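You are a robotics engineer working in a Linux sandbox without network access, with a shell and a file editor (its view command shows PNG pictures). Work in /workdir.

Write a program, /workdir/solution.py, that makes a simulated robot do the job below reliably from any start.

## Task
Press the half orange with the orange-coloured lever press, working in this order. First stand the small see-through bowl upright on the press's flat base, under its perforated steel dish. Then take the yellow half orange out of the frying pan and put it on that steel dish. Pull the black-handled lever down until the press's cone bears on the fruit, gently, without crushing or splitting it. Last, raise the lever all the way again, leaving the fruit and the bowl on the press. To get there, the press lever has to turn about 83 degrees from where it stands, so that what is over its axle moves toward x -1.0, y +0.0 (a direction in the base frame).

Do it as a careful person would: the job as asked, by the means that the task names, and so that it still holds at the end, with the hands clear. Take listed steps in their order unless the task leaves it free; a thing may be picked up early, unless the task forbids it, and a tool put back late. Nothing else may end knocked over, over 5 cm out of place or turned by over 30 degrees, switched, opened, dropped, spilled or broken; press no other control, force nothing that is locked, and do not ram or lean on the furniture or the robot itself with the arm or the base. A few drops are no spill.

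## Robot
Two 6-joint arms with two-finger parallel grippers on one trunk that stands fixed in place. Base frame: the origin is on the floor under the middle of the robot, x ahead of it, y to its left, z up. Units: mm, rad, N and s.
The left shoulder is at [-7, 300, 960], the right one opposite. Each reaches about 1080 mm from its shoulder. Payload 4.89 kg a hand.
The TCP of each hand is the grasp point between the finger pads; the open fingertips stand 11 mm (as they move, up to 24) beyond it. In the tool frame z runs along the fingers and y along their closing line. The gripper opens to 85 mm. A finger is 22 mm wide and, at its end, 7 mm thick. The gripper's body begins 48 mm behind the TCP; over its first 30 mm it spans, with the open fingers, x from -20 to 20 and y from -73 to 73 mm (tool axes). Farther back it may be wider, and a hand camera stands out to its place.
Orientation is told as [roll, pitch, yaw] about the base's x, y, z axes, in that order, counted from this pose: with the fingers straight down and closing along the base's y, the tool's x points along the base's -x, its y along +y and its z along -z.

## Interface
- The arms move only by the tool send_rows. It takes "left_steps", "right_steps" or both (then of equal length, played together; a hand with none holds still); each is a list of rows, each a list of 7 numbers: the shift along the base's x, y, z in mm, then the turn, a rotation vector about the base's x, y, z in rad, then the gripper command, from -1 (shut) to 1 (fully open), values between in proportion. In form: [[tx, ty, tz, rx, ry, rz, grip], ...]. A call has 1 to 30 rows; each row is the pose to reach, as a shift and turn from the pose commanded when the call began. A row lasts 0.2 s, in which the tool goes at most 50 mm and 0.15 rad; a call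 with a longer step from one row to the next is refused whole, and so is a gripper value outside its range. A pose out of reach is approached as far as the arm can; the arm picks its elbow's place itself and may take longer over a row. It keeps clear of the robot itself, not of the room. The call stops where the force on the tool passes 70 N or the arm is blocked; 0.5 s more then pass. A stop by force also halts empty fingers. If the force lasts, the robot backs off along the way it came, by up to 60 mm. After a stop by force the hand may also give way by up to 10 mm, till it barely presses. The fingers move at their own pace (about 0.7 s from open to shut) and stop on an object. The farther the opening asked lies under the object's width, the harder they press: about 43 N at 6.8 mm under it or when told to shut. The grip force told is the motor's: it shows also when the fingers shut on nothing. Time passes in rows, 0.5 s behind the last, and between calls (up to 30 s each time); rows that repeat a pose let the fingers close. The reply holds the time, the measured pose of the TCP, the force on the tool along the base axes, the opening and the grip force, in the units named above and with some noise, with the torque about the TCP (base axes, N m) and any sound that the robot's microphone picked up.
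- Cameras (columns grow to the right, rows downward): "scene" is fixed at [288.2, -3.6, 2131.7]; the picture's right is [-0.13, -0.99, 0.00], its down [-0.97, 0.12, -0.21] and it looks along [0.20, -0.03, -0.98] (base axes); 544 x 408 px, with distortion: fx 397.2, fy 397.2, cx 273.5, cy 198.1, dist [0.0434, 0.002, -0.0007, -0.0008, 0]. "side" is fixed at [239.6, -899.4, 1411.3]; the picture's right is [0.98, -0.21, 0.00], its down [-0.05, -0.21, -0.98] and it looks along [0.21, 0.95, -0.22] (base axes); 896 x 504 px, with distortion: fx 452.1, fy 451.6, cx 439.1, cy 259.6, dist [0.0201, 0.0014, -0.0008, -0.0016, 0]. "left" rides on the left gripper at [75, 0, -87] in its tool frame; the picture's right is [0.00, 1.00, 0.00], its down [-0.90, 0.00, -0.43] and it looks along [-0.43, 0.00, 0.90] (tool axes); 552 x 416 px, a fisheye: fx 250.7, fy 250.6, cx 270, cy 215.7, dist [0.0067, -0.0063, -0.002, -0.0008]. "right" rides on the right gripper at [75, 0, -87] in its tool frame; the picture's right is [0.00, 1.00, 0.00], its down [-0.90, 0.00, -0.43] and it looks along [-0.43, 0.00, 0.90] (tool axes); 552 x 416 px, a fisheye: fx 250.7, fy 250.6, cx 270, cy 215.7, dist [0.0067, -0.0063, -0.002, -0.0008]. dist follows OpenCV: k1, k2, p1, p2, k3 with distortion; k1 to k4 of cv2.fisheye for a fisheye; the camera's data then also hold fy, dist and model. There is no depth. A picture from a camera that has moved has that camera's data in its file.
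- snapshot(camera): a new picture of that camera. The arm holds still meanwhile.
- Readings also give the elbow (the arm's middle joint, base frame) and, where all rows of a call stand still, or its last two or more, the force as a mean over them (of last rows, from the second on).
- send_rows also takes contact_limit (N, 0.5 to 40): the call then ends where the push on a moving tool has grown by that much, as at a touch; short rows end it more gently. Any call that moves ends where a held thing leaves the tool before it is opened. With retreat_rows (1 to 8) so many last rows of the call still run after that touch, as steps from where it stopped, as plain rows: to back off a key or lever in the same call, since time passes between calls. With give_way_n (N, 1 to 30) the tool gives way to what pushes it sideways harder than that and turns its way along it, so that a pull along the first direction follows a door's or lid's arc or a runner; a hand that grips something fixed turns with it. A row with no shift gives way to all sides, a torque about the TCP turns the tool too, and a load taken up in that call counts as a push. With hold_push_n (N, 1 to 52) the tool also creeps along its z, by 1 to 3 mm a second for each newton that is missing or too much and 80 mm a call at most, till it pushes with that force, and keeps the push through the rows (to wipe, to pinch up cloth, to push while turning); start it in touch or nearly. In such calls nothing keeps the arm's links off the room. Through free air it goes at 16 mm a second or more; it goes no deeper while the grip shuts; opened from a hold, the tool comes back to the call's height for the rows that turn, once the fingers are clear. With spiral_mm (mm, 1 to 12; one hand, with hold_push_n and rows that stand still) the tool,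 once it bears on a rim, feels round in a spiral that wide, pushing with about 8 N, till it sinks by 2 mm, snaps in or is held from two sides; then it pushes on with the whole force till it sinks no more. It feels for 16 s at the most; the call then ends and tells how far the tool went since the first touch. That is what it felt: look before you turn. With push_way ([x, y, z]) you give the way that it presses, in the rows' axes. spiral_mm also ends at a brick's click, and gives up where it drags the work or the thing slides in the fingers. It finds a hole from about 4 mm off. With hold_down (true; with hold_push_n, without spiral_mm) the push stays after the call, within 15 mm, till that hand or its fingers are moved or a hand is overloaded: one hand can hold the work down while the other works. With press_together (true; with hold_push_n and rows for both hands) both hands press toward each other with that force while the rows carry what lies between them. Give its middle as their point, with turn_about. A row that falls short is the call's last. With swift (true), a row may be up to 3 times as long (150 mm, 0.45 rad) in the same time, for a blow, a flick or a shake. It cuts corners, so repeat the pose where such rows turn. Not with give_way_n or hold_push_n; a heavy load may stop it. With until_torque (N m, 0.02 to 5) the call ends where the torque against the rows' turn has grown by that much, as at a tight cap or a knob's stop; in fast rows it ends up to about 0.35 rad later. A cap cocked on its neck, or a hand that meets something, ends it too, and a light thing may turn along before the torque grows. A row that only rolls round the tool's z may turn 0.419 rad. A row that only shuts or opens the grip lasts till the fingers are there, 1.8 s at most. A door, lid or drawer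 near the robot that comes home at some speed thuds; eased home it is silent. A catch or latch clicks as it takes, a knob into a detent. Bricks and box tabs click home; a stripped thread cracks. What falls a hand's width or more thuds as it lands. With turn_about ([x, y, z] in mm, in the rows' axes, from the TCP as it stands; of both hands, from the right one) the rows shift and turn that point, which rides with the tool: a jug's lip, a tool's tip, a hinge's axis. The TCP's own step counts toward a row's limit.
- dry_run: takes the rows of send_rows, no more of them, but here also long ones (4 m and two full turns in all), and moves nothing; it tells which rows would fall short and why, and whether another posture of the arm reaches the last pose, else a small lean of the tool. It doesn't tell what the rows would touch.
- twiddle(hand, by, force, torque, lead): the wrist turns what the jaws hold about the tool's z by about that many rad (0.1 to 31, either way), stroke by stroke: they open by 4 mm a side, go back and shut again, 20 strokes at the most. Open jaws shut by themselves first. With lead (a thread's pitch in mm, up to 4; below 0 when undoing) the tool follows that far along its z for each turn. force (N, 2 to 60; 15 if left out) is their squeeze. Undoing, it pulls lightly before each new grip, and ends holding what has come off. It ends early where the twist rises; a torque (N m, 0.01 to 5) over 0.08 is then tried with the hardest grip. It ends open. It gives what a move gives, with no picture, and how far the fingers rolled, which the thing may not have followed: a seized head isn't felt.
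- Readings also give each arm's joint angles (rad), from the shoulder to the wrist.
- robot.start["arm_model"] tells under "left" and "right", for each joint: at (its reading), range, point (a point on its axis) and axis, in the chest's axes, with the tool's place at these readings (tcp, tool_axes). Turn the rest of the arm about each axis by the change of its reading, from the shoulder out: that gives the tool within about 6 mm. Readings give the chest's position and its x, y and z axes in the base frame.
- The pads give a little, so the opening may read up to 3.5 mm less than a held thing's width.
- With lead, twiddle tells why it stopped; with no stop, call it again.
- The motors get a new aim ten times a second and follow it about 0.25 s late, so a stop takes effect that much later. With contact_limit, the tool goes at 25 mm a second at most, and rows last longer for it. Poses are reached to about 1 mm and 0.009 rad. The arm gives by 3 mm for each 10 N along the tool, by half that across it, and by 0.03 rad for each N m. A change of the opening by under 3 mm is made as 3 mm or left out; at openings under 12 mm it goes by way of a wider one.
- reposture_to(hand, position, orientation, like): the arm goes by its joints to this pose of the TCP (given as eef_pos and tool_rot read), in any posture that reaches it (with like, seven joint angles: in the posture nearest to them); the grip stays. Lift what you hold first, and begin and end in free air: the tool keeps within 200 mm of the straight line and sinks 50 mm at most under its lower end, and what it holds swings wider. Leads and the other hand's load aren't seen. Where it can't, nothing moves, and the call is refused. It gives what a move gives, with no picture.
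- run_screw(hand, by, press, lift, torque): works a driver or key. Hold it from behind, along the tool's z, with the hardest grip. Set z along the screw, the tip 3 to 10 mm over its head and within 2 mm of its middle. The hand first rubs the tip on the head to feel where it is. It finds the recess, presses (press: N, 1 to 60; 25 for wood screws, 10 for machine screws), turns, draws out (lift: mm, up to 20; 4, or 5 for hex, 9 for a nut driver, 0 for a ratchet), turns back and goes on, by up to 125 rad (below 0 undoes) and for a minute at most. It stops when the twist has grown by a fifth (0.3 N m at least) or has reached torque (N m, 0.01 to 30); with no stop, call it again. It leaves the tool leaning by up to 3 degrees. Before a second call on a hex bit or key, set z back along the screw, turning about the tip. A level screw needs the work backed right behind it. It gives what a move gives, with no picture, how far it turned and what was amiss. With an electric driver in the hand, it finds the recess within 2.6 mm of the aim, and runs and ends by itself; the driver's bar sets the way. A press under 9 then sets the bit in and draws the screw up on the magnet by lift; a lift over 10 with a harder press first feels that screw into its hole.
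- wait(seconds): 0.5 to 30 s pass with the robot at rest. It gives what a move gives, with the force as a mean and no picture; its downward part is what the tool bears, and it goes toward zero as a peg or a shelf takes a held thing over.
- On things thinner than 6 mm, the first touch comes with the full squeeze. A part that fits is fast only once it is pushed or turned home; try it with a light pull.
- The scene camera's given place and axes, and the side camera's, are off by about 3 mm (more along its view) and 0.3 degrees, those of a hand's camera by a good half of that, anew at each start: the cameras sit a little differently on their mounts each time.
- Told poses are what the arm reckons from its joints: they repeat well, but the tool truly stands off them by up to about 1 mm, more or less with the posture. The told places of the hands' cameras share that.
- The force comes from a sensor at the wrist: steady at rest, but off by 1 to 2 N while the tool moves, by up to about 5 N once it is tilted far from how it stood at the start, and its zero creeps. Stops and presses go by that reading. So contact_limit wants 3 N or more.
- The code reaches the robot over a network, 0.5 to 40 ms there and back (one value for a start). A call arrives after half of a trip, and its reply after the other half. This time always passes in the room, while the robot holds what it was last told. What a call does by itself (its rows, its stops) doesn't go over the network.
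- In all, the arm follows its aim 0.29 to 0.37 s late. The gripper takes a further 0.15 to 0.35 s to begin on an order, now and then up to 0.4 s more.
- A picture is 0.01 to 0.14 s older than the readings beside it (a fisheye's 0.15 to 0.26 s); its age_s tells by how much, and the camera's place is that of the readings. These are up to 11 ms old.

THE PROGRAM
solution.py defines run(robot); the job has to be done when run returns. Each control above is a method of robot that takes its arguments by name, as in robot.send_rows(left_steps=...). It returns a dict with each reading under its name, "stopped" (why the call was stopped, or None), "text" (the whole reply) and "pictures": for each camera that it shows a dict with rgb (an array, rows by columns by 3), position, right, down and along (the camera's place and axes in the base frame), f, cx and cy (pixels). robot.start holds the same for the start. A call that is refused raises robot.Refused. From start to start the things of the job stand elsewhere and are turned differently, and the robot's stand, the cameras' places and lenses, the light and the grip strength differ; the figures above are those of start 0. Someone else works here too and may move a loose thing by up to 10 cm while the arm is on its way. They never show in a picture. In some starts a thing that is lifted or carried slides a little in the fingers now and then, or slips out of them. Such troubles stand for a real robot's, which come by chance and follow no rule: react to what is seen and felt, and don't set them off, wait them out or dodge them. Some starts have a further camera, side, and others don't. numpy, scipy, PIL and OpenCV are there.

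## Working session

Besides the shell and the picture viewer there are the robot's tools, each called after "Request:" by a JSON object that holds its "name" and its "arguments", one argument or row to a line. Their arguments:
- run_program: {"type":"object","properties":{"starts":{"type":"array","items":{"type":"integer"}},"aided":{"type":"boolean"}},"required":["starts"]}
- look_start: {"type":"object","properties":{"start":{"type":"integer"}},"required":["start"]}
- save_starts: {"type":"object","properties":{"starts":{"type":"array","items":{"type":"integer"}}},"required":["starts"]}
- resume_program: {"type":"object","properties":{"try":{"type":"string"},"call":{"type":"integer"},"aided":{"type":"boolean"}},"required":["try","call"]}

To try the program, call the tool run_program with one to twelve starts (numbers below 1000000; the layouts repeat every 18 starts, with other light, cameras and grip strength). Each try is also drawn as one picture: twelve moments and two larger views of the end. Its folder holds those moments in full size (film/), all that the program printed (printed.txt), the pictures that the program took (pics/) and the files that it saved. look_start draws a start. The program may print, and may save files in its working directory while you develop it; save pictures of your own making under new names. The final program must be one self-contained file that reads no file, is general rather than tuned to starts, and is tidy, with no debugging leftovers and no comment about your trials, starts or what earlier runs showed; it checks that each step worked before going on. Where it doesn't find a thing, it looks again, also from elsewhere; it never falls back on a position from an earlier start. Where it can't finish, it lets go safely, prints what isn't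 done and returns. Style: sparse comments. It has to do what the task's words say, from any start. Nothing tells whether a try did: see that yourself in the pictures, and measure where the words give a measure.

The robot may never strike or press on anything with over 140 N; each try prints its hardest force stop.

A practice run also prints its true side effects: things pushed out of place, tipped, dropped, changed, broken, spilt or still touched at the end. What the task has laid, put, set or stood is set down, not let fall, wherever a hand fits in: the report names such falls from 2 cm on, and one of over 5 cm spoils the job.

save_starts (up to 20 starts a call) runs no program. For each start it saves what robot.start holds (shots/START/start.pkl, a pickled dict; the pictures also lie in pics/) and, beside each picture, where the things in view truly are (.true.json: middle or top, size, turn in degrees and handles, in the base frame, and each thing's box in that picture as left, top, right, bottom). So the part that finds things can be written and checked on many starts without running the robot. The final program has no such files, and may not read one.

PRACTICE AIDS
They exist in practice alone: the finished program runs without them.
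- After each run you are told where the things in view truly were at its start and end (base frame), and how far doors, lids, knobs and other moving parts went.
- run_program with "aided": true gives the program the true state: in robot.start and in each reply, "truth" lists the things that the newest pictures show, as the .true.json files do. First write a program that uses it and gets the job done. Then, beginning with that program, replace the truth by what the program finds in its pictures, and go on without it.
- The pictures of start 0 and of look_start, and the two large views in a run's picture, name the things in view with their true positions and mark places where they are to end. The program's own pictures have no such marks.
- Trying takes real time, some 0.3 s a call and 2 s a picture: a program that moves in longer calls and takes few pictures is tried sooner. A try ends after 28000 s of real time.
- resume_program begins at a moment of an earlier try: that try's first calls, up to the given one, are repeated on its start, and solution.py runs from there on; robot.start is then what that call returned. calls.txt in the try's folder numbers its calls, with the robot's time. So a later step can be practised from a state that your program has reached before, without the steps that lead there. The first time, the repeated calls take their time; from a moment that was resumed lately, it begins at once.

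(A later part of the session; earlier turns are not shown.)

View /workdir/v/a.jpg

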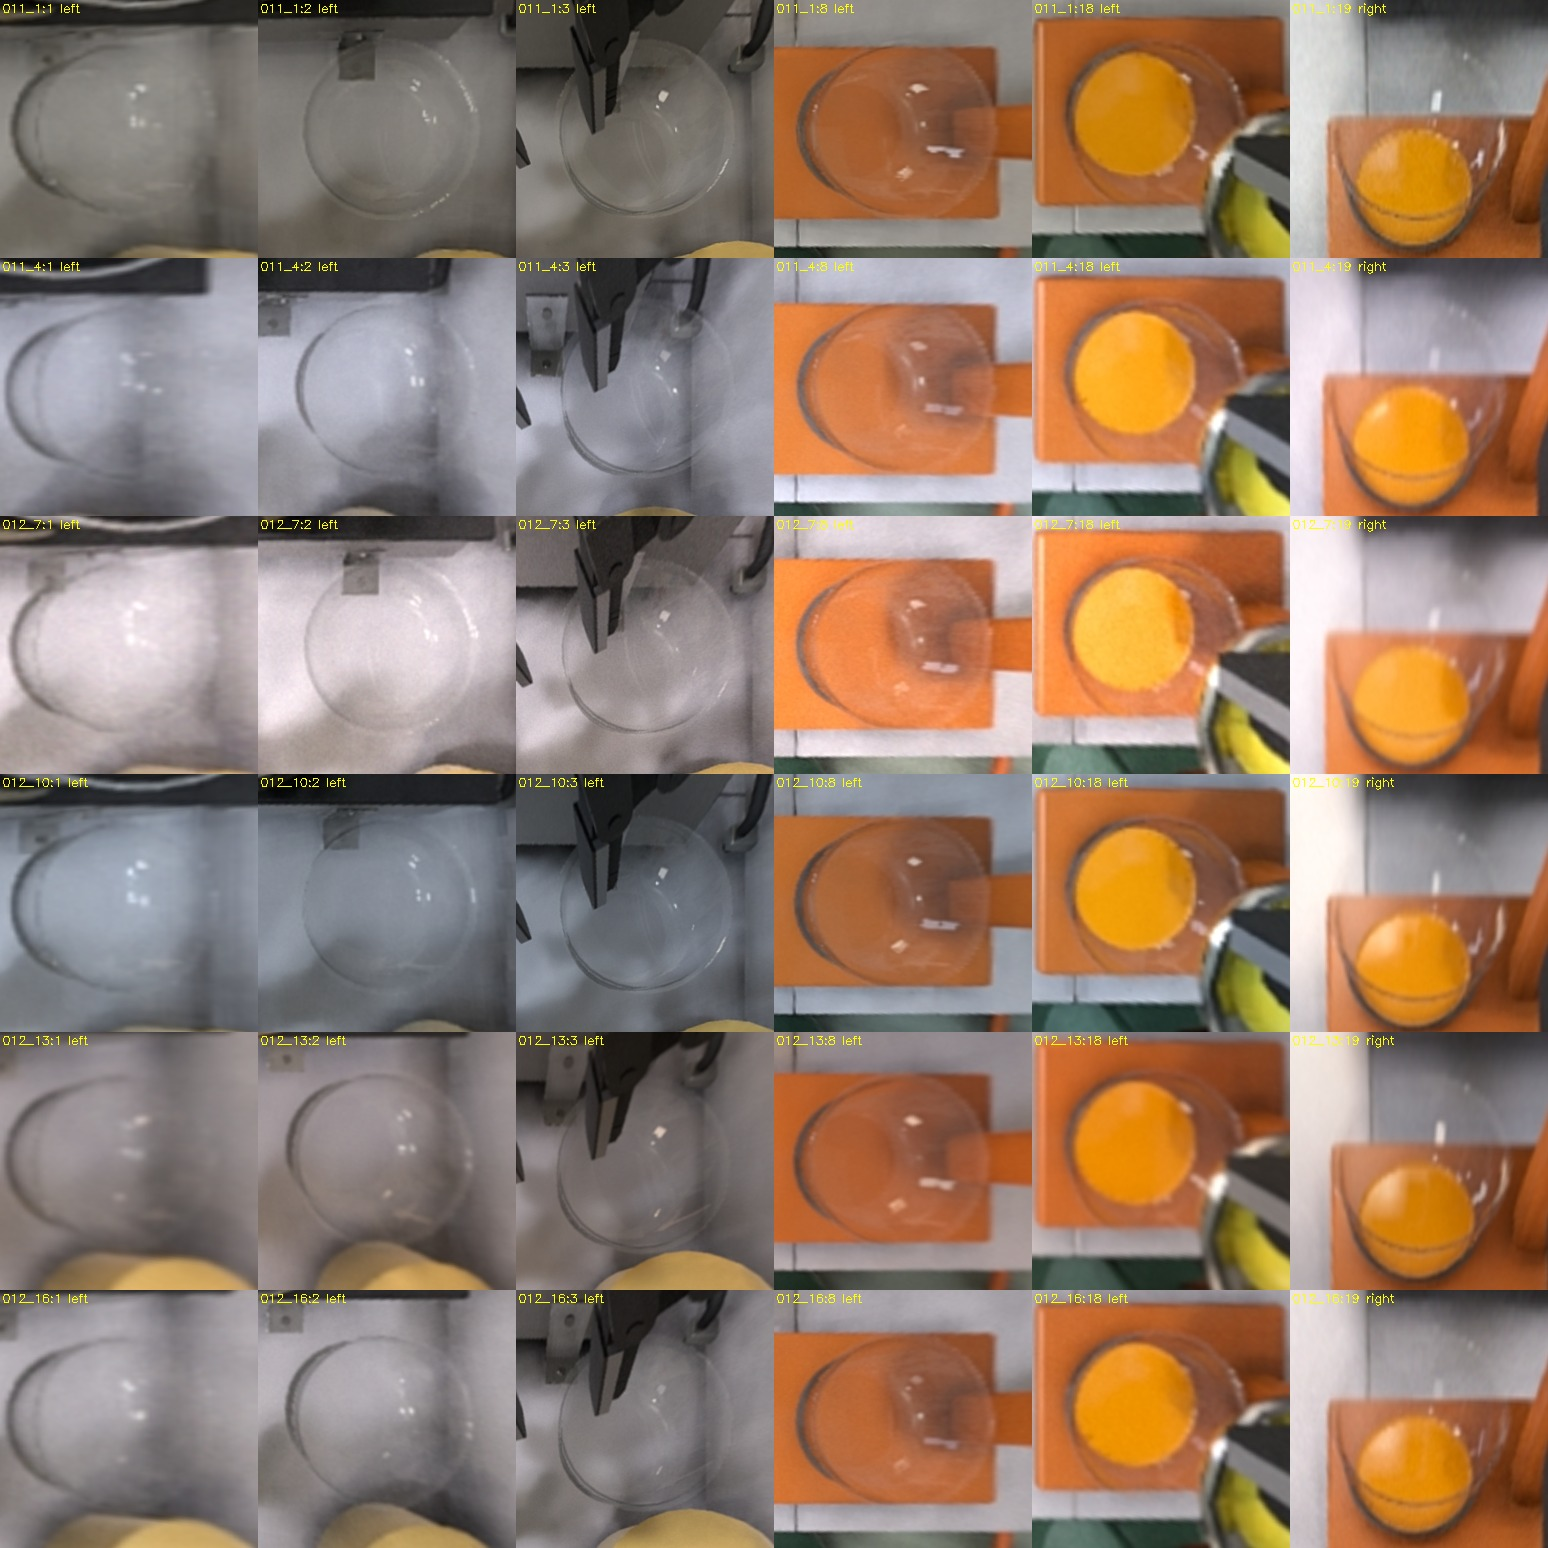

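```bash
cd /workdir && ls && cat mk.sh && cat src/a_core.py
```

```text
dev
mk.sh
pics
pics.py
rep.py
runs
sheet.py
shots
solution.py
src
start0
summ.py
v
#!/bin/bash
# mk.sh [dev parts...]  builds solution.py from src/ plus optional dev parts
cd /workdir; cat src/?_*.py > solution.py; for p in "$@"; do cat dev/$p.py >> solution.py; done
"""Presses a half orange: bowl under the dish, fruit on the dish, lever down and up again.

Lengths are in mm. Work is done in the press frame: origin on the counter under the
middle of the dish, x toward the press's column, z up. A pose is (position, axes).
"""
import itertools

import cv2
import numpy as np
from scipy import ndimage, optimize
from scipy.spatial.transform import Rotation

X, Y, Z = np.eye(3)
FINGERS_DOWN = np.diag([-1.0, 1.0, -1.0])
TURN_MM = 200.0  # path length that counts as much as one radian

BASE_LOW, BASE_HIGH = np.array([-90.0, -72.5, 0.0]), np.array([110.0, 72.5, 14.0])
DISH_TOP, DISH_RADIUS = 172.0, 51.0
PIVOT = np.array([75.0, 0.0, 218.0])
LEVER_UP, LEVER_GRIP = np.radians(97.9), 230.0
BOWL_RADIUS, BOWL_FOOT, BOWL_HEIGHT = 61.0, 41.0, 47.0
FRUIT_RADIUS = 34.0
STOVE_TOP, PAN_FLOOR, PAN_RIM, PAN_RADIUS = 84.0, 129.0, 170.0, 111.0
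POT_RADIUS, POT_LID = 59.0, 67.0


class Unfinished(Exception):
    pass


# ---------------------------------------------------------------- geometry

def norm(v):
    return np.linalg.norm(v, axis=-1)


def unit(v):
    return v / norm(v)[..., None]


def heading(angle):
    angle = np.asarray(angle, float)
    return np.stack([np.cos(angle), np.sin(angle), np.zeros_like(angle)], -1)


def ring(count):
    return heading(np.linspace(0, 2 * np.pi, count, endpoint=False))


def turn(vector):
    vector = np.asarray(vector, float)
    return Rotation.from_rotvec(vector.reshape(-1, 3)).as_matrix().reshape(vector.shape + (3,))


def turn_between(a, b):
    change = b @ np.swapaxes(a, -1, -2)
    return Rotation.from_matrix(change.reshape(-1, 3, 3)).as_rotvec().reshape(change.shape[:-1])


def axes_from(z, x):
    z = unit(z)
    x = unit(x - z * np.sum(x * z, -1, keepdims=True))
    return np.stack([x, np.cross(z, x), z], -1)


def backed(pose, distance):
    return pose[0] - distance * pose[1][..., 2], pose[1]


def raised(pose, height):
    return pose[0] + height * Z, pose[1]


def stack(poses):
    return np.array([p for p, _ in poses]), np.array([r for _, r in poses])


def leg_lengths(path):
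    p, r = path
    return np.hypot(norm(np.diff(p, axis=0)), TURN_MM * norm(turn_between(r[:-1], r[1:])))


def resample(path, step, pace=1.0):
    """Poses along a path, ends included, at most step * pace apart."""
    p, r = path
    along = np.r_[0, np.cumsum(leg_lengths(path) / pace + 1e-6)]
    at = np.interp(np.linspace(0, along[-1], int(along[-1] / step) + 2), along, np.arange(len(p)))
    i = np.minimum(at.astype(int), len(p) - 2)
    part = (at - i)[:, None]
    return p[i] + part * (p[i + 1] - p[i]), turn(part * turn_between(r[i], r[i + 1])) @ r[i]


class Frame:
    def __init__(self, origin=(0.0, 0.0, 0.0), yaw=0.0):
        self.origin, self.yaw, self.axes = np.array(origin, float), yaw, turn(yaw * Z)

    def to_base(self, points):
        return points @ self.axes.T + self.origin

    def from_base(self, points):
        return (points - self.origin) @ self.axes


def lever_line(angle):
    return np.array([-np.cos(angle), 0.0, np.sin(angle)])


# ---------------------------------------------------------------- clearance

def box(low, high):
    middle, half = np.float32([np.add(high, low), np.subtract(high, low)])[..., None] / 2

    def distance(points):
        q = np.abs(points - middle) - half
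        return np.sqrt((np.maximum(q, 0) ** 2).sum(0)) + np.minimum(q.max(0), 0)
    return distance


def rod(a, b, radius):
    a, span = np.float32([a, np.subtract(b, a)])[..., None]

    def distance(points):
        q = points - a
        q = q - span * np.clip((q * span).sum(0) / ((span ** 2).sum() + 1e-6), 0, 1)
        return np.sqrt((q * q).sum(0)) - radius
    return distance


def cone(foot, r0, r1, height, hollow=False):
    """An upright truncated cone, or only its wall."""
    foot = np.float32(foot)[:, None]

    def distance(points):
        x, y, z = points - foot
        r = np.sqrt(x * x + y * y)
        t = np.clip(((r - r0) * (r1 - r0) + z * height) / ((r1 - r0) ** 2 + height ** 2), 0, 1)
        d = (r - r0 - t * (r1 - r0)) ** 2 + (z - t * height) ** 2
        if hollow:
            return np.sqrt(d) - 2
        d = np.minimum(d, np.maximum(r - r0, 0) ** 2 + z * z)
        d = np.sqrt(np.minimum(d, np.maximum(r - r1, 0) ** 2 + (z - height) ** 2))
        return np.where((z > 0) & (z < height) & (r < r0 + z * (r1 - r0) / height), -d, d)
    return distance


class Room:
    """The press, the kitchen's fixtures around it, and the loose things as last seen."""

    def __init__(self):
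        self.solids = {
            "counter": [box((-130, -105, -900), (400, 2000, 0))],
            "wall": [box((345, -2000, -900), (900, 2000, 2000))],
            "cupboards": [box((30, -2000, 680), (400, 2000, 2000))],
            "stove": [box((-66, 171, -10), (295, 900, STOVE_TOP)), box((-35, 550, 0), (265, 850, 290))],
            "base": [box(BASE_LOW - 10 * Z, BASE_HIGH)],
            "column": [box((68, -17, 0), (100, 17, 231)), box((45, -12, 147), (70, 12, 170))],
            "dish": [cone((0, 0, 137), 9, DISH_RADIUS, 28), cone((0, 0, 164), 52, 52, 10),
                     rod((0, 0, 132), (0, 0, 145), 8)],
        }
        self.set_lever(LEVER_UP)

    def set_lever(self, angle):
        line, across = lever_line(angle), lever_line(angle - np.pi / 2)
        pad = PIVOT + 76 * line + 10 * across
        self.solids["lever"] = [rod(PIVOT, PIVOT + 272 * line, 14), rod(pad - 18 * line, pad + 18 * line, 14),
                                rod(pad - 18 * Y, pad + 18 * Y, 18)]

    def set_pan(self, rim):
        floor = rim - (PAN_RIM - PAN_FLOOR) * Z
        self.solids["pan"] = [cone(floor - 45 * Z, 95, 88, 45), cone(floor, 86, PAN_RADIUS, 41, hollow=True),
                              rod(rim + (-85, 70, -5), rim + (-205, 165, 10), 12)]

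    def set_pot(self, lid):
        self.solids["pot"] = [cone(lid - POT_LID * Z, 52, POT_RADIUS + 1, POT_LID), cone(lid, POT_RADIUS, 12, 30)]

    def set_bowl(self, rim):
        self.solids["bowl"] = [cone(rim - 35 * Z, 53, BOWL_RADIUS + 1, 35, hollow=True),
                               cone(rim - BOWL_HEIGHT * Z, BOWL_FOOT, 53, 12)]

    def set_fruit(self, face):
        self.solids["fruit"] = [rod(face, face, FRUIT_RADIUS)]

    def distance(self, points, skip=()):
        flat = np.ascontiguousarray(np.float32(points).reshape(-1, 3).T)
        nearest = np.full(flat.shape[1], 1e3, np.float32)
        for name, parts in self.solids.items():
            for part in parts if name not in skip else ():
                np.minimum(nearest, part(flat), out=nearest)
        return nearest.reshape(points.shape[:-1])

    def in_sight(self, eye, points, skip=()):
        along = np.linspace(0, 0.95, 48)[:, None, None]
        eye = np.asarray(eye)[..., None, None, :]
        return self.distance(eye + along * (points - eye), skip).min(-2) > 2


def fingertip(width):
    return 24 - 13 * (width / 85) ** 2.5


def hand_balls(width):
    """Balls (x, y, z, radius) in the tool frame that cover the gripper and its camera."""
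    tip = fingertip(width)
    balls = [(0, 0, z, 39) for z in range(-125, -290, -20)]
    for side in (-1, 1):
        root = np.array([side * (width / 2 + 14), tip - 44])
        knuckle = np.array([side * (48 + 0.16 * width), 0.12 * width - 72])
        for x in (-7, 7):
            balls += [(x, side * (width / 2 + 4), tip - back, 4) for back in (4, 14, 24, 34)]
            balls += [(x, *link, 10) for link in np.linspace(root, knuckle, 4)]
        balls += [(0, 35 * side, -75, 20), (0, 12 * side, -66, 20), (86, 8 * side, -93, 14), (74, 8 * side, -101, 14),
                  (55, 5 * side, -112, 9), (-44, 8 * side, -87, 11), (-44, 8 * side, -106, 11)]
    return np.array(balls, float)


class Arm:
    """Closed-form posture of one arm, elbow up, from the robot's own arm model."""

    def __init__(self, start, name):
        model, chest = start["arm_model"][name], np.array(start["chest position"])
        point, axis = np.array(model["point"]) + chest, np.array(model["axis"])
        self.shoulder, self.limits = point[0], np.array(model["range"])[[3, 4, 6]]
        self.fore_offset, self.offset = (point[4:6] - point[0]) @ axis[1]
        self.upper, self.fore = norm(np.cross(point[[3, 4]] - point[[1, 3]], axis[1]))
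        self.wrist = abs((point[6] - point[5]) @ axis[5])
        self.tool = (np.array(model["tcp"]) + chest - point[5]) @ np.array(model["tool_axes"][2])

    def posture(self, p, r):
        """Balls that cover forearm and wrist, and margins (mm) to the limits of reach."""
        def dot(a, b):
            return np.sum(a * b, -1)
        z, side = r[..., 2], np.sign(self.offset)
        centre = p - self.tool * z
        reach = centre - self.shoulder
        radius = norm(reach[..., :2])
        swing = np.arctan2(reach[..., 1], reach[..., 0]) - np.arcsin(np.clip(self.offset / radius, -1, 1))
        ahead, across = heading(swing), heading(swing + np.pi / 2)
        link = unit(np.cross(z, across))
        bend = centre - self.wrist * link
        out, up = dot(bend - self.shoulder, ahead), (bend - self.shoulder)[..., 2]
        span = np.hypot(out, up)
        a, b = self.upper, self.fore
        lean = np.arctan2(out, up) - np.arccos(np.clip((span ** 2 + a * a - b * b) / (2 * span * a), -1, 1))
        fold = np.arccos(np.clip((span ** 2 - a * a - b * b) / (2 * a * b), -1, 1))
        pitch = lean + fold - np.arctan2(-link[..., 2], dot(link, ahead))
        middle = self.limits[1].mean()
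        pitch = (pitch - middle + np.pi) % (2 * np.pi) + middle - np.pi
        roll = np.arctan2(dot(link, r[..., 1]), -dot(link, r[..., 0]))
        angles = [self.limits[0, 1] - fold, self.limits[1, 1] - pitch, pitch - self.limits[1, 0],
                  self.limits[2, 1] - np.abs(roll), np.arccos(np.abs(dot(z, across)) * 0.9999) - 0.25]
        margins = np.stack([TURN_MM * angle for angle in angles] + [a + b - span - 5, radius - 170], -1)
        elbow = (self.shoulder + a * (ahead * np.sin(lean)[..., None] + Z * np.cos(lean)[..., None])
                 + self.fore_offset * across)
        inner = bend + (self.fore_offset - self.offset) * across
        links = [(elbow, inner), (inner - 22 * side * across, bend), (bend - 22 * link, centre)]
        balls = [u + t * (v - u) for (u, v), count in zip(links, (8, 4, 4)) for t in np.linspace(0, 1, count)]
        return np.stack(balls, -2), np.repeat([50.0, 44.0, 43.0], (8, 4, 4)), margins


# ---------------------------------------------------------------- motion

class Hand:
    def __init__(self, cell, name):
        self.cell, self.name, self.side = cell, name, 1 if name == "left" else -1
        self.arm = Arm(cell.reading, name)
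        self.opening = min(self.read("width"), 85.0)
        self.load = np.zeros((0, 4))

    def read(self, key):
        return self.cell.reading[f"{self.name}_{key}"]

    @property
    def pose(self):
        frame = self.cell.frame
        axes = Rotation.from_euler("xyz", self.read("tool_rot")).as_matrix() @ FINGERS_DOWN
        return frame.from_base(np.array(self.read("eef_pos"))), frame.axes.T @ axes

    @property
    def force(self):
        mean = self.cell.reading.get(f"{self.name}_mean force", self.read("contact_force"))
        return np.array(mean) @ self.cell.frame.axes

    def gaps(self, pose, width=None, skip=()):
        frame, (p, r) = self.cell.frame, pose
        balls = np.vstack([hand_balls(self.read("width") if width is None else width), self.load])
        links, radii, margins = self.arm.posture(frame.to_base(p), frame.axes @ r)
        points = np.concatenate([balls[:, :3] @ np.swapaxes(r, -1, -2) + p[..., None, :], frame.from_base(links)], -2)
        return self.cell.room.distance(points, skip) - np.r_[balls[:, 3], radii], margins

    def clearance(self, pose, width=None, skip=()):
        return np.concatenate(self.gaps(pose, width, skip), -1).min(-1)

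    def relax(self, path, wish):
        """Bends a path away from obstacles and joint limits, keeping its ends."""
        p, r = path
        probes = np.vstack([np.zeros(6), 0.5 * np.eye(6)])[:, None]
        legs = np.hstack([np.diff(p, axis=0), TURN_MM * turn_between(r[:-1], r[1:])])

        def bent(change):
            return p[1:-1] + change[..., :3], turn(change[..., 3:] / TURN_MM) @ r[1:-1]

        def cost(flat):
            change = flat.reshape(-1, 6)
            pose = bent(change + probes)
            depth = -np.concatenate(self.gaps(pose), -1) / 8
            costs = (np.exp(np.minimum(depth, 1)) * np.maximum(depth, 1)).sum(-1) + (wish(pose) if wish else 0)
            steps = legs + np.diff(np.pad(change, ((1, 1), (0, 0))), axis=0)
            slope = (costs[1:] - costs[0]).T / 0.5 - 0.006 * np.diff(steps, axis=0)
            return costs[0].sum() + 0.003 * np.sum(steps ** 2), slope.ravel()

        best = optimize.minimize(cost, np.zeros(6 * (len(p) - 2)), jac=True, method="L-BFGS-B",
                                 options={"maxfun": 90, "ftol": 1e-4})
        inner = bent(best.x.reshape(-1, 6))
        return np.vstack([p[:1], inner[0], p[-1:]]), np.vstack([r[:1], inner[1], r[-1:]])

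    def plan(self, goal, via=(), wish=None):
        start = self.pose
        over = [raised(pose, max(300 - pose[0][2], 0)) for pose in (backed(start, 30), backed(goal, 30))]
        hub = np.array([-140.0, 150.0 * self.side, 340.0]), FINGERS_DOWN
        best, most = None, -7.0
        for detour in (via, over, [over[0], hub, over[1]]):
            path = resample(stack([start, *detour, goal]), 18)
            if len(path[0]) > 2 and (wish or self.clearance(path).min() < 45):
                path = self.relax(path, wish)
            path = resample(path, 5)
            gap = self.clearance(path)
            slope = 0.6 * np.arange(len(gap)) - 2
            spare = np.min(gap - np.minimum(np.minimum(gap[0] + slope, gap[-1] + slope[::-1]), 9))
            if spare > most and gap[-1] > 0:
                best, most = path, spare
            if most >= 0:
                break
        return best

    def send(self, rows, **options):
        """Sends rows (shift and turn in the press frame); tells why they stopped, if they did."""
        rows = (np.reshape(rows, (-1, 2, 3)) @ self.cell.frame.axes.T).reshape(-1, 6)
        steps = [[*map(float, row), float(self.opening / 42.5 - 1)] for row in rows]
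        self.cell.reading = self.cell.robot.send_rows(**{f"{self.name}_steps": steps}, **options)
        return self.cell.reading["stopped"]

    def play(self, path, step, touch=None, pace=1.0):
        """Runs along a path that starts at the hand; True if it came to the end."""
        p, r = resample(path, step, pace)
        p, r = np.vstack([p, p[-1:]]), np.vstack([r, r[-1:]])
        options = {"contact_limit": touch} if touch else {}
        for first in range(0, len(p) - 2, 29):
            last = first + 30 + (first + 31 == len(p))
            rows = np.hstack([p[first + 1:last] - p[first], turn_between(r[first], r[first + 1:last])])
            if self.send(rows, **options):
                return False
        return True

    def slide(self, goal, step=5.0, touch=None):
        return self.play(stack([self.pose, goal]), step, touch)

    def move(self, goal, via=(), wish=None):
        """Goes to a pose on a free path, feeling its way where the path is narrow."""
        path = self.plan(goal, via, wish)
        if path is None:
            return False
        near = ndimage.minimum_filter1d(self.gaps(path)[0].min(-1), 7)[1:] < 25
        near = ndimage.binary_closing(np.pad(near, 8, "edge"), np.ones(9))[8:-8]
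        cuts = [0, *(np.flatnonzero(np.diff(near)) + 1), len(near)]
        for first, last in zip(cuts, cuts[1:]):
            part = tuple(np.concatenate([[now], rest[first + 1:last + 1]]) for now, rest in zip(self.pose, path))
            if not self.play(part, *((10, 10) if near[first] else (14 if len(self.load) else 28,))):
                return False
        return norm(self.pose[0] - goal[0]) < 5

    def grip(self, width):
        self.opening = float(np.clip(width, 0, 85))
        self.send(np.zeros((3, 6)))
```

```bash
cd /workdir && cat src/b_view.py src/d_job.py
```

```text
# ---------------------------------------------------------------- pictures

class View:
    """A picture and its camera, placed in a given frame."""

    def __init__(self, picture, frame):
        self.picture = picture
        self.rgb = np.ascontiguousarray(picture["rgb"])
        self.eye = frame.from_base(np.array(picture["position"], float))
        u, _, v = np.linalg.svd(np.array([picture[key] for key in ("right", "down", "along")], float))
        self.axes = u @ v @ frame.axes
        self.focus = np.array([picture["f"], picture.get("fy", picture["f"])])
        self.centre = np.array([picture["cx"], picture["cy"]])
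        self.dist = np.r_[np.ravel(picture.get("dist", [])), np.zeros(5)]
        self.fisheye = picture.get("model") == "fisheye"

    def project(self, points):
        x, y, z = np.moveaxis((points - self.eye) @ self.axes.T, -1, 0)
        k = self.dist
        if self.fisheye:
            r = np.hypot(x, y) + 1e-9
            angle = np.minimum(np.arctan2(r, z), 1.6)
            gain = angle * np.polyval([k[3], k[2], k[1], k[0], 1], angle ** 2) / r
            u, v = x * gain, y * gain
        else:
            x, y = x / np.maximum(z, 1), y / np.maximum(z, 1)
            r2 = x * x + y * y
            gain = np.polyval([k[4], k[1], k[0], 1], r2)
            u = x * gain + 2 * k[2] * x * y + k[3] * (r2 + 2 * x * x)
            v = y * gain + 2 * k[3] * x * y + k[2] * (r2 + 2 * y * y)
        return np.stack([u, v], -1) * self.focus + self.centre


# ---------------------------------------------------------------- the job

BOWL_PLACE = np.array([-12.0, 0.0, BASE_HIGH[2] + BOWL_HEIGHT])
FRUIT_PLACE = np.array([0.0, 0.0, DISH_TOP])
WALL_LEAN = np.radians(15)  # lean of the fingers at which the pinched bowl hangs level
FRUIT_PINCH, LEVER_PUSH = 10.0, 8.0  # N


def choices(*ranges):
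    return np.array(list(itertools.product(*ranges)), float).T


def pick(poses, index):
    return poses[0][index], poses[1][index]


def rim_grip(rim, azimuth, sway, side, lean):
    azimuth, sway, side, lean = np.broadcast_arrays(azimuth, sway, side, lean)
    sway, side, lean = sway[..., None], side[..., None], lean[..., None]
    out, along = heading(azimuth), heading(azimuth + np.pi / 2)
    down = -out * np.sin(lean) - Z * np.cos(lean)
    return rim + (BOWL_RADIUS - 1) * out - 4 * Z, axes_from(down * np.cos(sway) - along * np.sin(sway), side * along)


def top_grip(point, yaw):
    way = heading(yaw)
    return point + 0 * way, axes_from(0 * way - Z, way)


def handle_grip(angle):
    line, across = lever_line(angle), lever_line(angle - np.pi / 2)
    z = unit(-Y - 0.18 * across - 0.47 * line)
    return PIVOT + LEVER_GRIP * line + 3 * z, axes_from(z, -line)


class Cell:
    def __init__(self, robot):
        self.robot, self.reading = robot, robot.start
        self.frame, self.room = Frame(), Room()
        self.hand, self.helper = Hand(self, "left"), Hand(self, "right")

    def snap(self, camera):
        return View(self.robot.snapshot(camera=camera)["pictures"][camera], self.frame)

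    def look_at(self, target, size, distance, used=(), skip=()):
        """Takes a picture of a spot from a free place that is not near the used ones."""
        azimuth, rise, roll = choices(np.radians(range(0, 360, 30)), np.radians([30, 45, 60, 72, 84]),
                                      np.radians(range(0, 360, 45)))
        away = heading(azimuth) * np.cos(rise)[:, None] + Z * np.sin(rise)[:, None]
        eyes = target + distance * away
        axes = axes_from(-away, heading(roll)) @ turn(0.14 * Y)
        poses = eyes - axes @ [75, 0, -87], axes
        sight = self.room.in_sight(eyes[::8], target + size * ring(12), skip).mean(-1).repeat(8)
        p, r = self.hand.pose
        travel = norm(poses[0] - p) + TURN_MM * norm(turn_between(r, axes))
        gap = self.hand.clearance(poses)
        score = 100 * sight + 25 * rise + 0.5 * np.minimum(gap, 45) - 0.04 * travel - 1e3 * (gap < 18)
        for eye in used:
            score -= 60 * np.exp(-(norm(eyes - eye) / 110) ** 2)
        for index in np.argsort(-score)[:4]:
            if gap[index] >= 18 and self.hand.move(pick(poses, index)):
                break
        return self.snap("left")


class Job(Cell):
    def __init__(self, robot):
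        super().__init__(robot)
        self.bowl = self.fruit = None

    def survey(self):
        pictures = list(self.robot.start["pictures"].values())
        self.frame = find_press(pictures)
        self.room.set_pan(np.array([110, 277, 170.]))
        self.room.set_pot(np.array([281, -35, 67.]))
        self.helper.move((np.array([-40.0, -215.0, 215.0]), axes_from(Y, Z)),
                         via=[(np.array([-180.0, -200.0, 390.0]), FINGERS_DOWN)])
        self.snap("right")
        self.hand.move((np.array([-50.0, 110.0, 300.0]), FINGERS_DOWN))
        self.snap("left")

    def find_bowl(self, near):
        used = []
        for target in (near, np.array([210.0, 80.0, 47.0]), np.array([0.0, 90.0, 47.0]), near):
            view = self.look_at(target, BOWL_RADIUS, 290, used, ("bowl",))
            used.append(view.eye)
            self.bowl = see_bowl(view, self.room)
            if self.bowl is not None:
                self.room.set_bowl(self.bowl)
                return
        raise Unfinished("the bowl is not to be seen")

    def bowl_grips(self):
        options = choices(np.radians(range(0, 360, 10)), np.radians(range(-20, 21, 5)), (1, -1), np.radians([11, 15]))
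        grips = rim_grip(self.bowl, *options)
        gap = np.min([self.hand.clearance(backed(grips, back), 38, ("counter", "base", "bowl")) for back in (0, 25, 50)], 0)
        score = np.minimum(gap, 28) - 20 * np.abs(options[1] + 0.1) - 25 * (WALL_LEAN - options[3]) + 3 * options[2]
        return options.T[[i for i in np.argsort(-score)[:3] if gap[i] > 3]]

    def take_bowl(self):
        hand = self.hand
        hand.grip(38)
        for _ in range(4):
            for option in self.bowl_grips():
                if hand.move(backed(rim_grip(self.bowl, *option), 50)):
                    break
            else:
                return None
            seen = see_bowl(self.snap("left"), self.room)
            if seen is None:
                return None
            shift, self.bowl = norm(seen - self.bowl), seen
            self.room.set_bowl(seen)
            if shift < 8:
                break
        else:
            return None
        grip = rim_grip(self.bowl, *option)
        if hand.play(stack([hand.pose, backed(grip, 35), grip]), 5, touch=4):
            hand.grip(0)
            if 3 < hand.read("width") < 16:
                return option
            hand.grip(38)
        hand.slide(backed(hand.pose, 45), touch=8)
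        return None

    def carry_bowl(self, option):
        hand = self.hand
        p, r = rim_grip(self.bowl, *option[:3], WALL_LEAN)
        wall = np.vstack([radius * ring(20) - depth * Z for radius, depth in ((61, 3), (55, 28), (41, 44))])
        hand.load = np.c_[(self.bowl + wall - p) @ r, np.full(len(wall), 3.0)]
        rim, upright = (self.bowl - p) @ r, r[2]
        del self.room.solids["bowl"]

        def level_and_low(pose):
            height = (pose[0] + pose[1] @ rim)[..., 2]
            return 12 * (1 - (pose[1] @ upright)[..., 2]) + 2e-5 * (height - 80) ** 2

        places = rim_grip(BOWL_PLACE, np.radians(range(130, 231, 10)), *option[1:3], WALL_LEAN + 0.09)
        gap = hand.clearance(places, skip=("base",))
        place = pick(places, np.argmax(gap - 0.2 * np.abs(np.arange(len(gap)) - 3)))
        outside = place[0] + 28 * unit(place[0] * (1, 1, 0)) + 16 * Z, place[1]
        before = [rim_grip(np.array(spot), np.radians(azimuth), *option[1:3], WALL_LEAN) for spot, azimuth in
                  (((140.0, 95.0, 140.0), 165), ((50.0, 95.0, 120.0), 150), ((-30.0, 60.0, 85.0), 145))]
        carried = hand.slide(raised(hand.pose, 22), touch=8)
        self.snap("left")
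        carried = carried and hand.move(outside, [pose for pose in before if pose[0][0] < p[0] - 30], level_and_low)
        self.snap("left"); self.snap("right")
        carried = carried and hand.slide(raised(place, 3), step=3, touch=5)
        hand.load = hand.load[:0]
        return carried

    def release_bowl(self):
        hand = self.hand
        if hand.read("width") > 3:
            hand.slide(raised(hand.pose, -min(hand.pose[0][2] - 35, 120)), step=2, touch=3.5)
        self.snap("right")
        hand.grip(24)
        p, r = hand.pose
        out = unit(r[:, 1] * (1, 1, 0)) * -np.sign(r[2, 1])
        tipped = turn(0.4 * np.cross(Z, out)) @ r
        self.room.set_bowl(p - 60 * out + 4 * Z)
        return hand.move(backed((p + 22 * Z, tipped), 45), via=[(p + 16 * Z + 2 * out, turn(0.25 * np.cross(Z, out)) @ r)])

    def place_bowl(self):
        near = np.array([210.0, 80.0, 47.0])
        for _ in range(7):
            self.find_bowl(near)
            if norm(self.bowl - BOWL_PLACE) < 14:
                return
            option = self.take_bowl()
            near = self.bowl
            if option is not None:
                carried = self.carry_bowl(option)
                near = BOWL_PLACE if carried else self.hand.pose[0] * (1, 1, 0) + (50, 0, BOWL_HEIGHT)
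                self.release_bowl()
        raise Unfinished("the bowl is not under the dish")

    def find_fruit(self, near):
        used = []
        for target in (near, np.array([110.0, 277.0, PAN_FLOOR]), np.array([0.0, 90.0, 20.0]), near):
            view = self.look_at(target + 15 * Z, FRUIT_RADIUS, 230, used, ("fruit",))
            used.append(view.eye)
            self.fruit = see_fruit(view, self.room)
            if self.fruit is not None:
                self.room.set_fruit(self.fruit)
                return
        raise Unfinished("the fruit is not to be seen")

    def best_top_grip(self, point, width):
        grips = top_grip(point, np.radians(range(0, 360, 10)))
        gap = np.min([self.hand.clearance(raised(grips, up), width, ("fruit",)) for up in (12, 30, 50)], 0)
        gap = np.minimum(self.hand.gaps(raised(grips, 40), width, ("fruit",))[0].min(-1), 30) + gap
        return pick(grips, np.argmax(gap - 3 * norm(turn_between(FINGERS_DOWN, grips[1]))))

    def take_fruit(self):
        hand = self.hand
        hand.grip(85)
        for _ in range(4):
            grip = self.best_top_grip(self.fruit + fingertip(76) * Z, 85)
            if not hand.move(raised(grip, 45)):
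                return False
            seen = see_fruit(self.snap("left"), self.room)
            if seen is None:
                return False
            shift, self.fruit = norm(seen - self.fruit), seen
            self.room.set_fruit(seen)
            if shift < 8:
                break
        else:
            return False
        grip = self.fruit + fingertip(76) * Z, grip[1]
        if hand.play(stack([hand.pose, raised(grip, 30), raised(grip, 10)]), 5, touch=4):
            hand.grip(76)
            hand.slide(raised(grip, -10), step=1, touch=3)
            if abs(hand.pose[0][2] - grip[0][2]) < 7:
                hand.slide(raised(hand.pose, fingertip(64) - fingertip(76) - 1))
                if self.pinch():
                    return True
        hand.grip(85)
        hand.slide(raised(hand.pose, 45), touch=8)
        return False

    def pinch(self):
        """Closes on the fruit firmly enough to lift it and too lightly to dent it."""
        hand, width = self.hand, 2 * FRUIT_RADIUS - 6
        for _ in range(5):
            hand.grip(width)
            force = hand.read("gripper_force")
            if abs(force - FRUIT_PINCH) < 2.5:
                return True
            hand.grip(width + 7)
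            width += (force - FRUIT_PINCH) / 3
        return False

    def carry_fruit(self):
        hand = self.hand
        del self.room.solids["fruit"]
        depth = hand.pose[0][2] - self.fruit[2]
        place = self.best_top_grip(FRUIT_PLACE + depth * Z, 72)
        hand.load = np.array([(*(26 * way[:2]), depth - 8, 8) for way in ring(10)])
        carried = hand.slide(raised(hand.pose, 25), touch=8)
        self.snap("left")
        carried = carried and hand.move(raised(place, 14), [raised(hand.pose, max(place[0][2] + 22 - hand.pose[0][2], 0))],
                                        lambda pose: 12 * (1 + pose[1][..., 2, 2]))
        self.snap("left"); self.snap("right")
        hand.load = hand.load[:0]
        return carried

    def release_fruit(self):
        hand = self.hand
        if hand.read("gripper_force") > 2:
            hand.slide(raised(hand.pose, -min(hand.pose[0][2] - 10, 40)), step=1.5, touch=3)
        hand.grip(76)
        hand.slide(raised(hand.pose, 38), touch=8)

    def place_fruit(self):
        near = np.array([110.0, 277.0, PAN_FLOOR])
        for _ in range(7):
            self.find_fruit(near)
            if norm(self.fruit - FRUIT_PLACE) < 8:
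                return
            near = self.fruit
            if self.take_fruit():
                near = FRUIT_PLACE if self.carry_fruit() else near
                self.release_fruit()
        raise Unfinished("the fruit is not on the dish")

    def swing(self, first, last, step, touch):
        arc = stack([handle_grip(angle) for angle in np.linspace(first, last, int(abs(last - first) / 0.03) + 2)])
        done = self.hand.play(arc, step, touch)
        return done

    def lever_angle(self):
        x, _, z = self.hand.pose[0] - 3 * self.hand.pose[1][:, 2] - PIVOT
        return np.arctan2(z, -x)

    def press(self):
        hand = self.hand
        hand.grip(70)
        if not hand.move(backed(handle_grip(LEVER_UP), 60)):
            raise Unfinished("the lever is out of reach")
        self.snap("left")
        if not hand.slide(handle_grip(LEVER_UP), touch=5):
            raise Unfinished("the fingers did not get round the lever's handle")
        hand.grip(34)
        self.swing(LEVER_UP, np.radians(22), 10, 12)
        hand.grip(34)
        free = hand.force[2]
        self.snap("right")
        self.swing(self.lever_angle(), np.radians(4), 2, 4)
        for _ in range(12):
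            hand.grip(34)
            push = hand.force[2] - free
            print("lever", np.degrees(self.lever_angle()).round(1), push.round(1))
            if push > LEVER_PUSH - 1:
                break
            hand.send([*(-Z * min((LEVER_PUSH - push) / 2.5, 1.5)), 0, 0, 0])
        self.reading = self.robot.wait(seconds=2)
        self.snap("right")
        self.swing(self.lever_angle(), np.radians(25), 3, None)
        self.swing(self.lever_angle(), LEVER_UP - 0.06, 10, 12)
        self.swing(self.lever_angle(), LEVER_UP + 0.06, 2, 4)
        print("top", np.degrees(self.lever_angle()).round(1))
        hand.grip(70)
        hand.slide(backed(hand.pose, 70), touch=8)
        hand.move((np.array([-120.0, 120.0, 330.0]), FINGERS_DOWN))
        self.snap("left"); self.snap("right")


def run(robot):
    job = Job(robot)
    try:
        job.survey()
        job.place_bowl()
        job.place_fruit()
        job.press()
    except Unfinished as trouble:
        print("Not done:", trouble)
```

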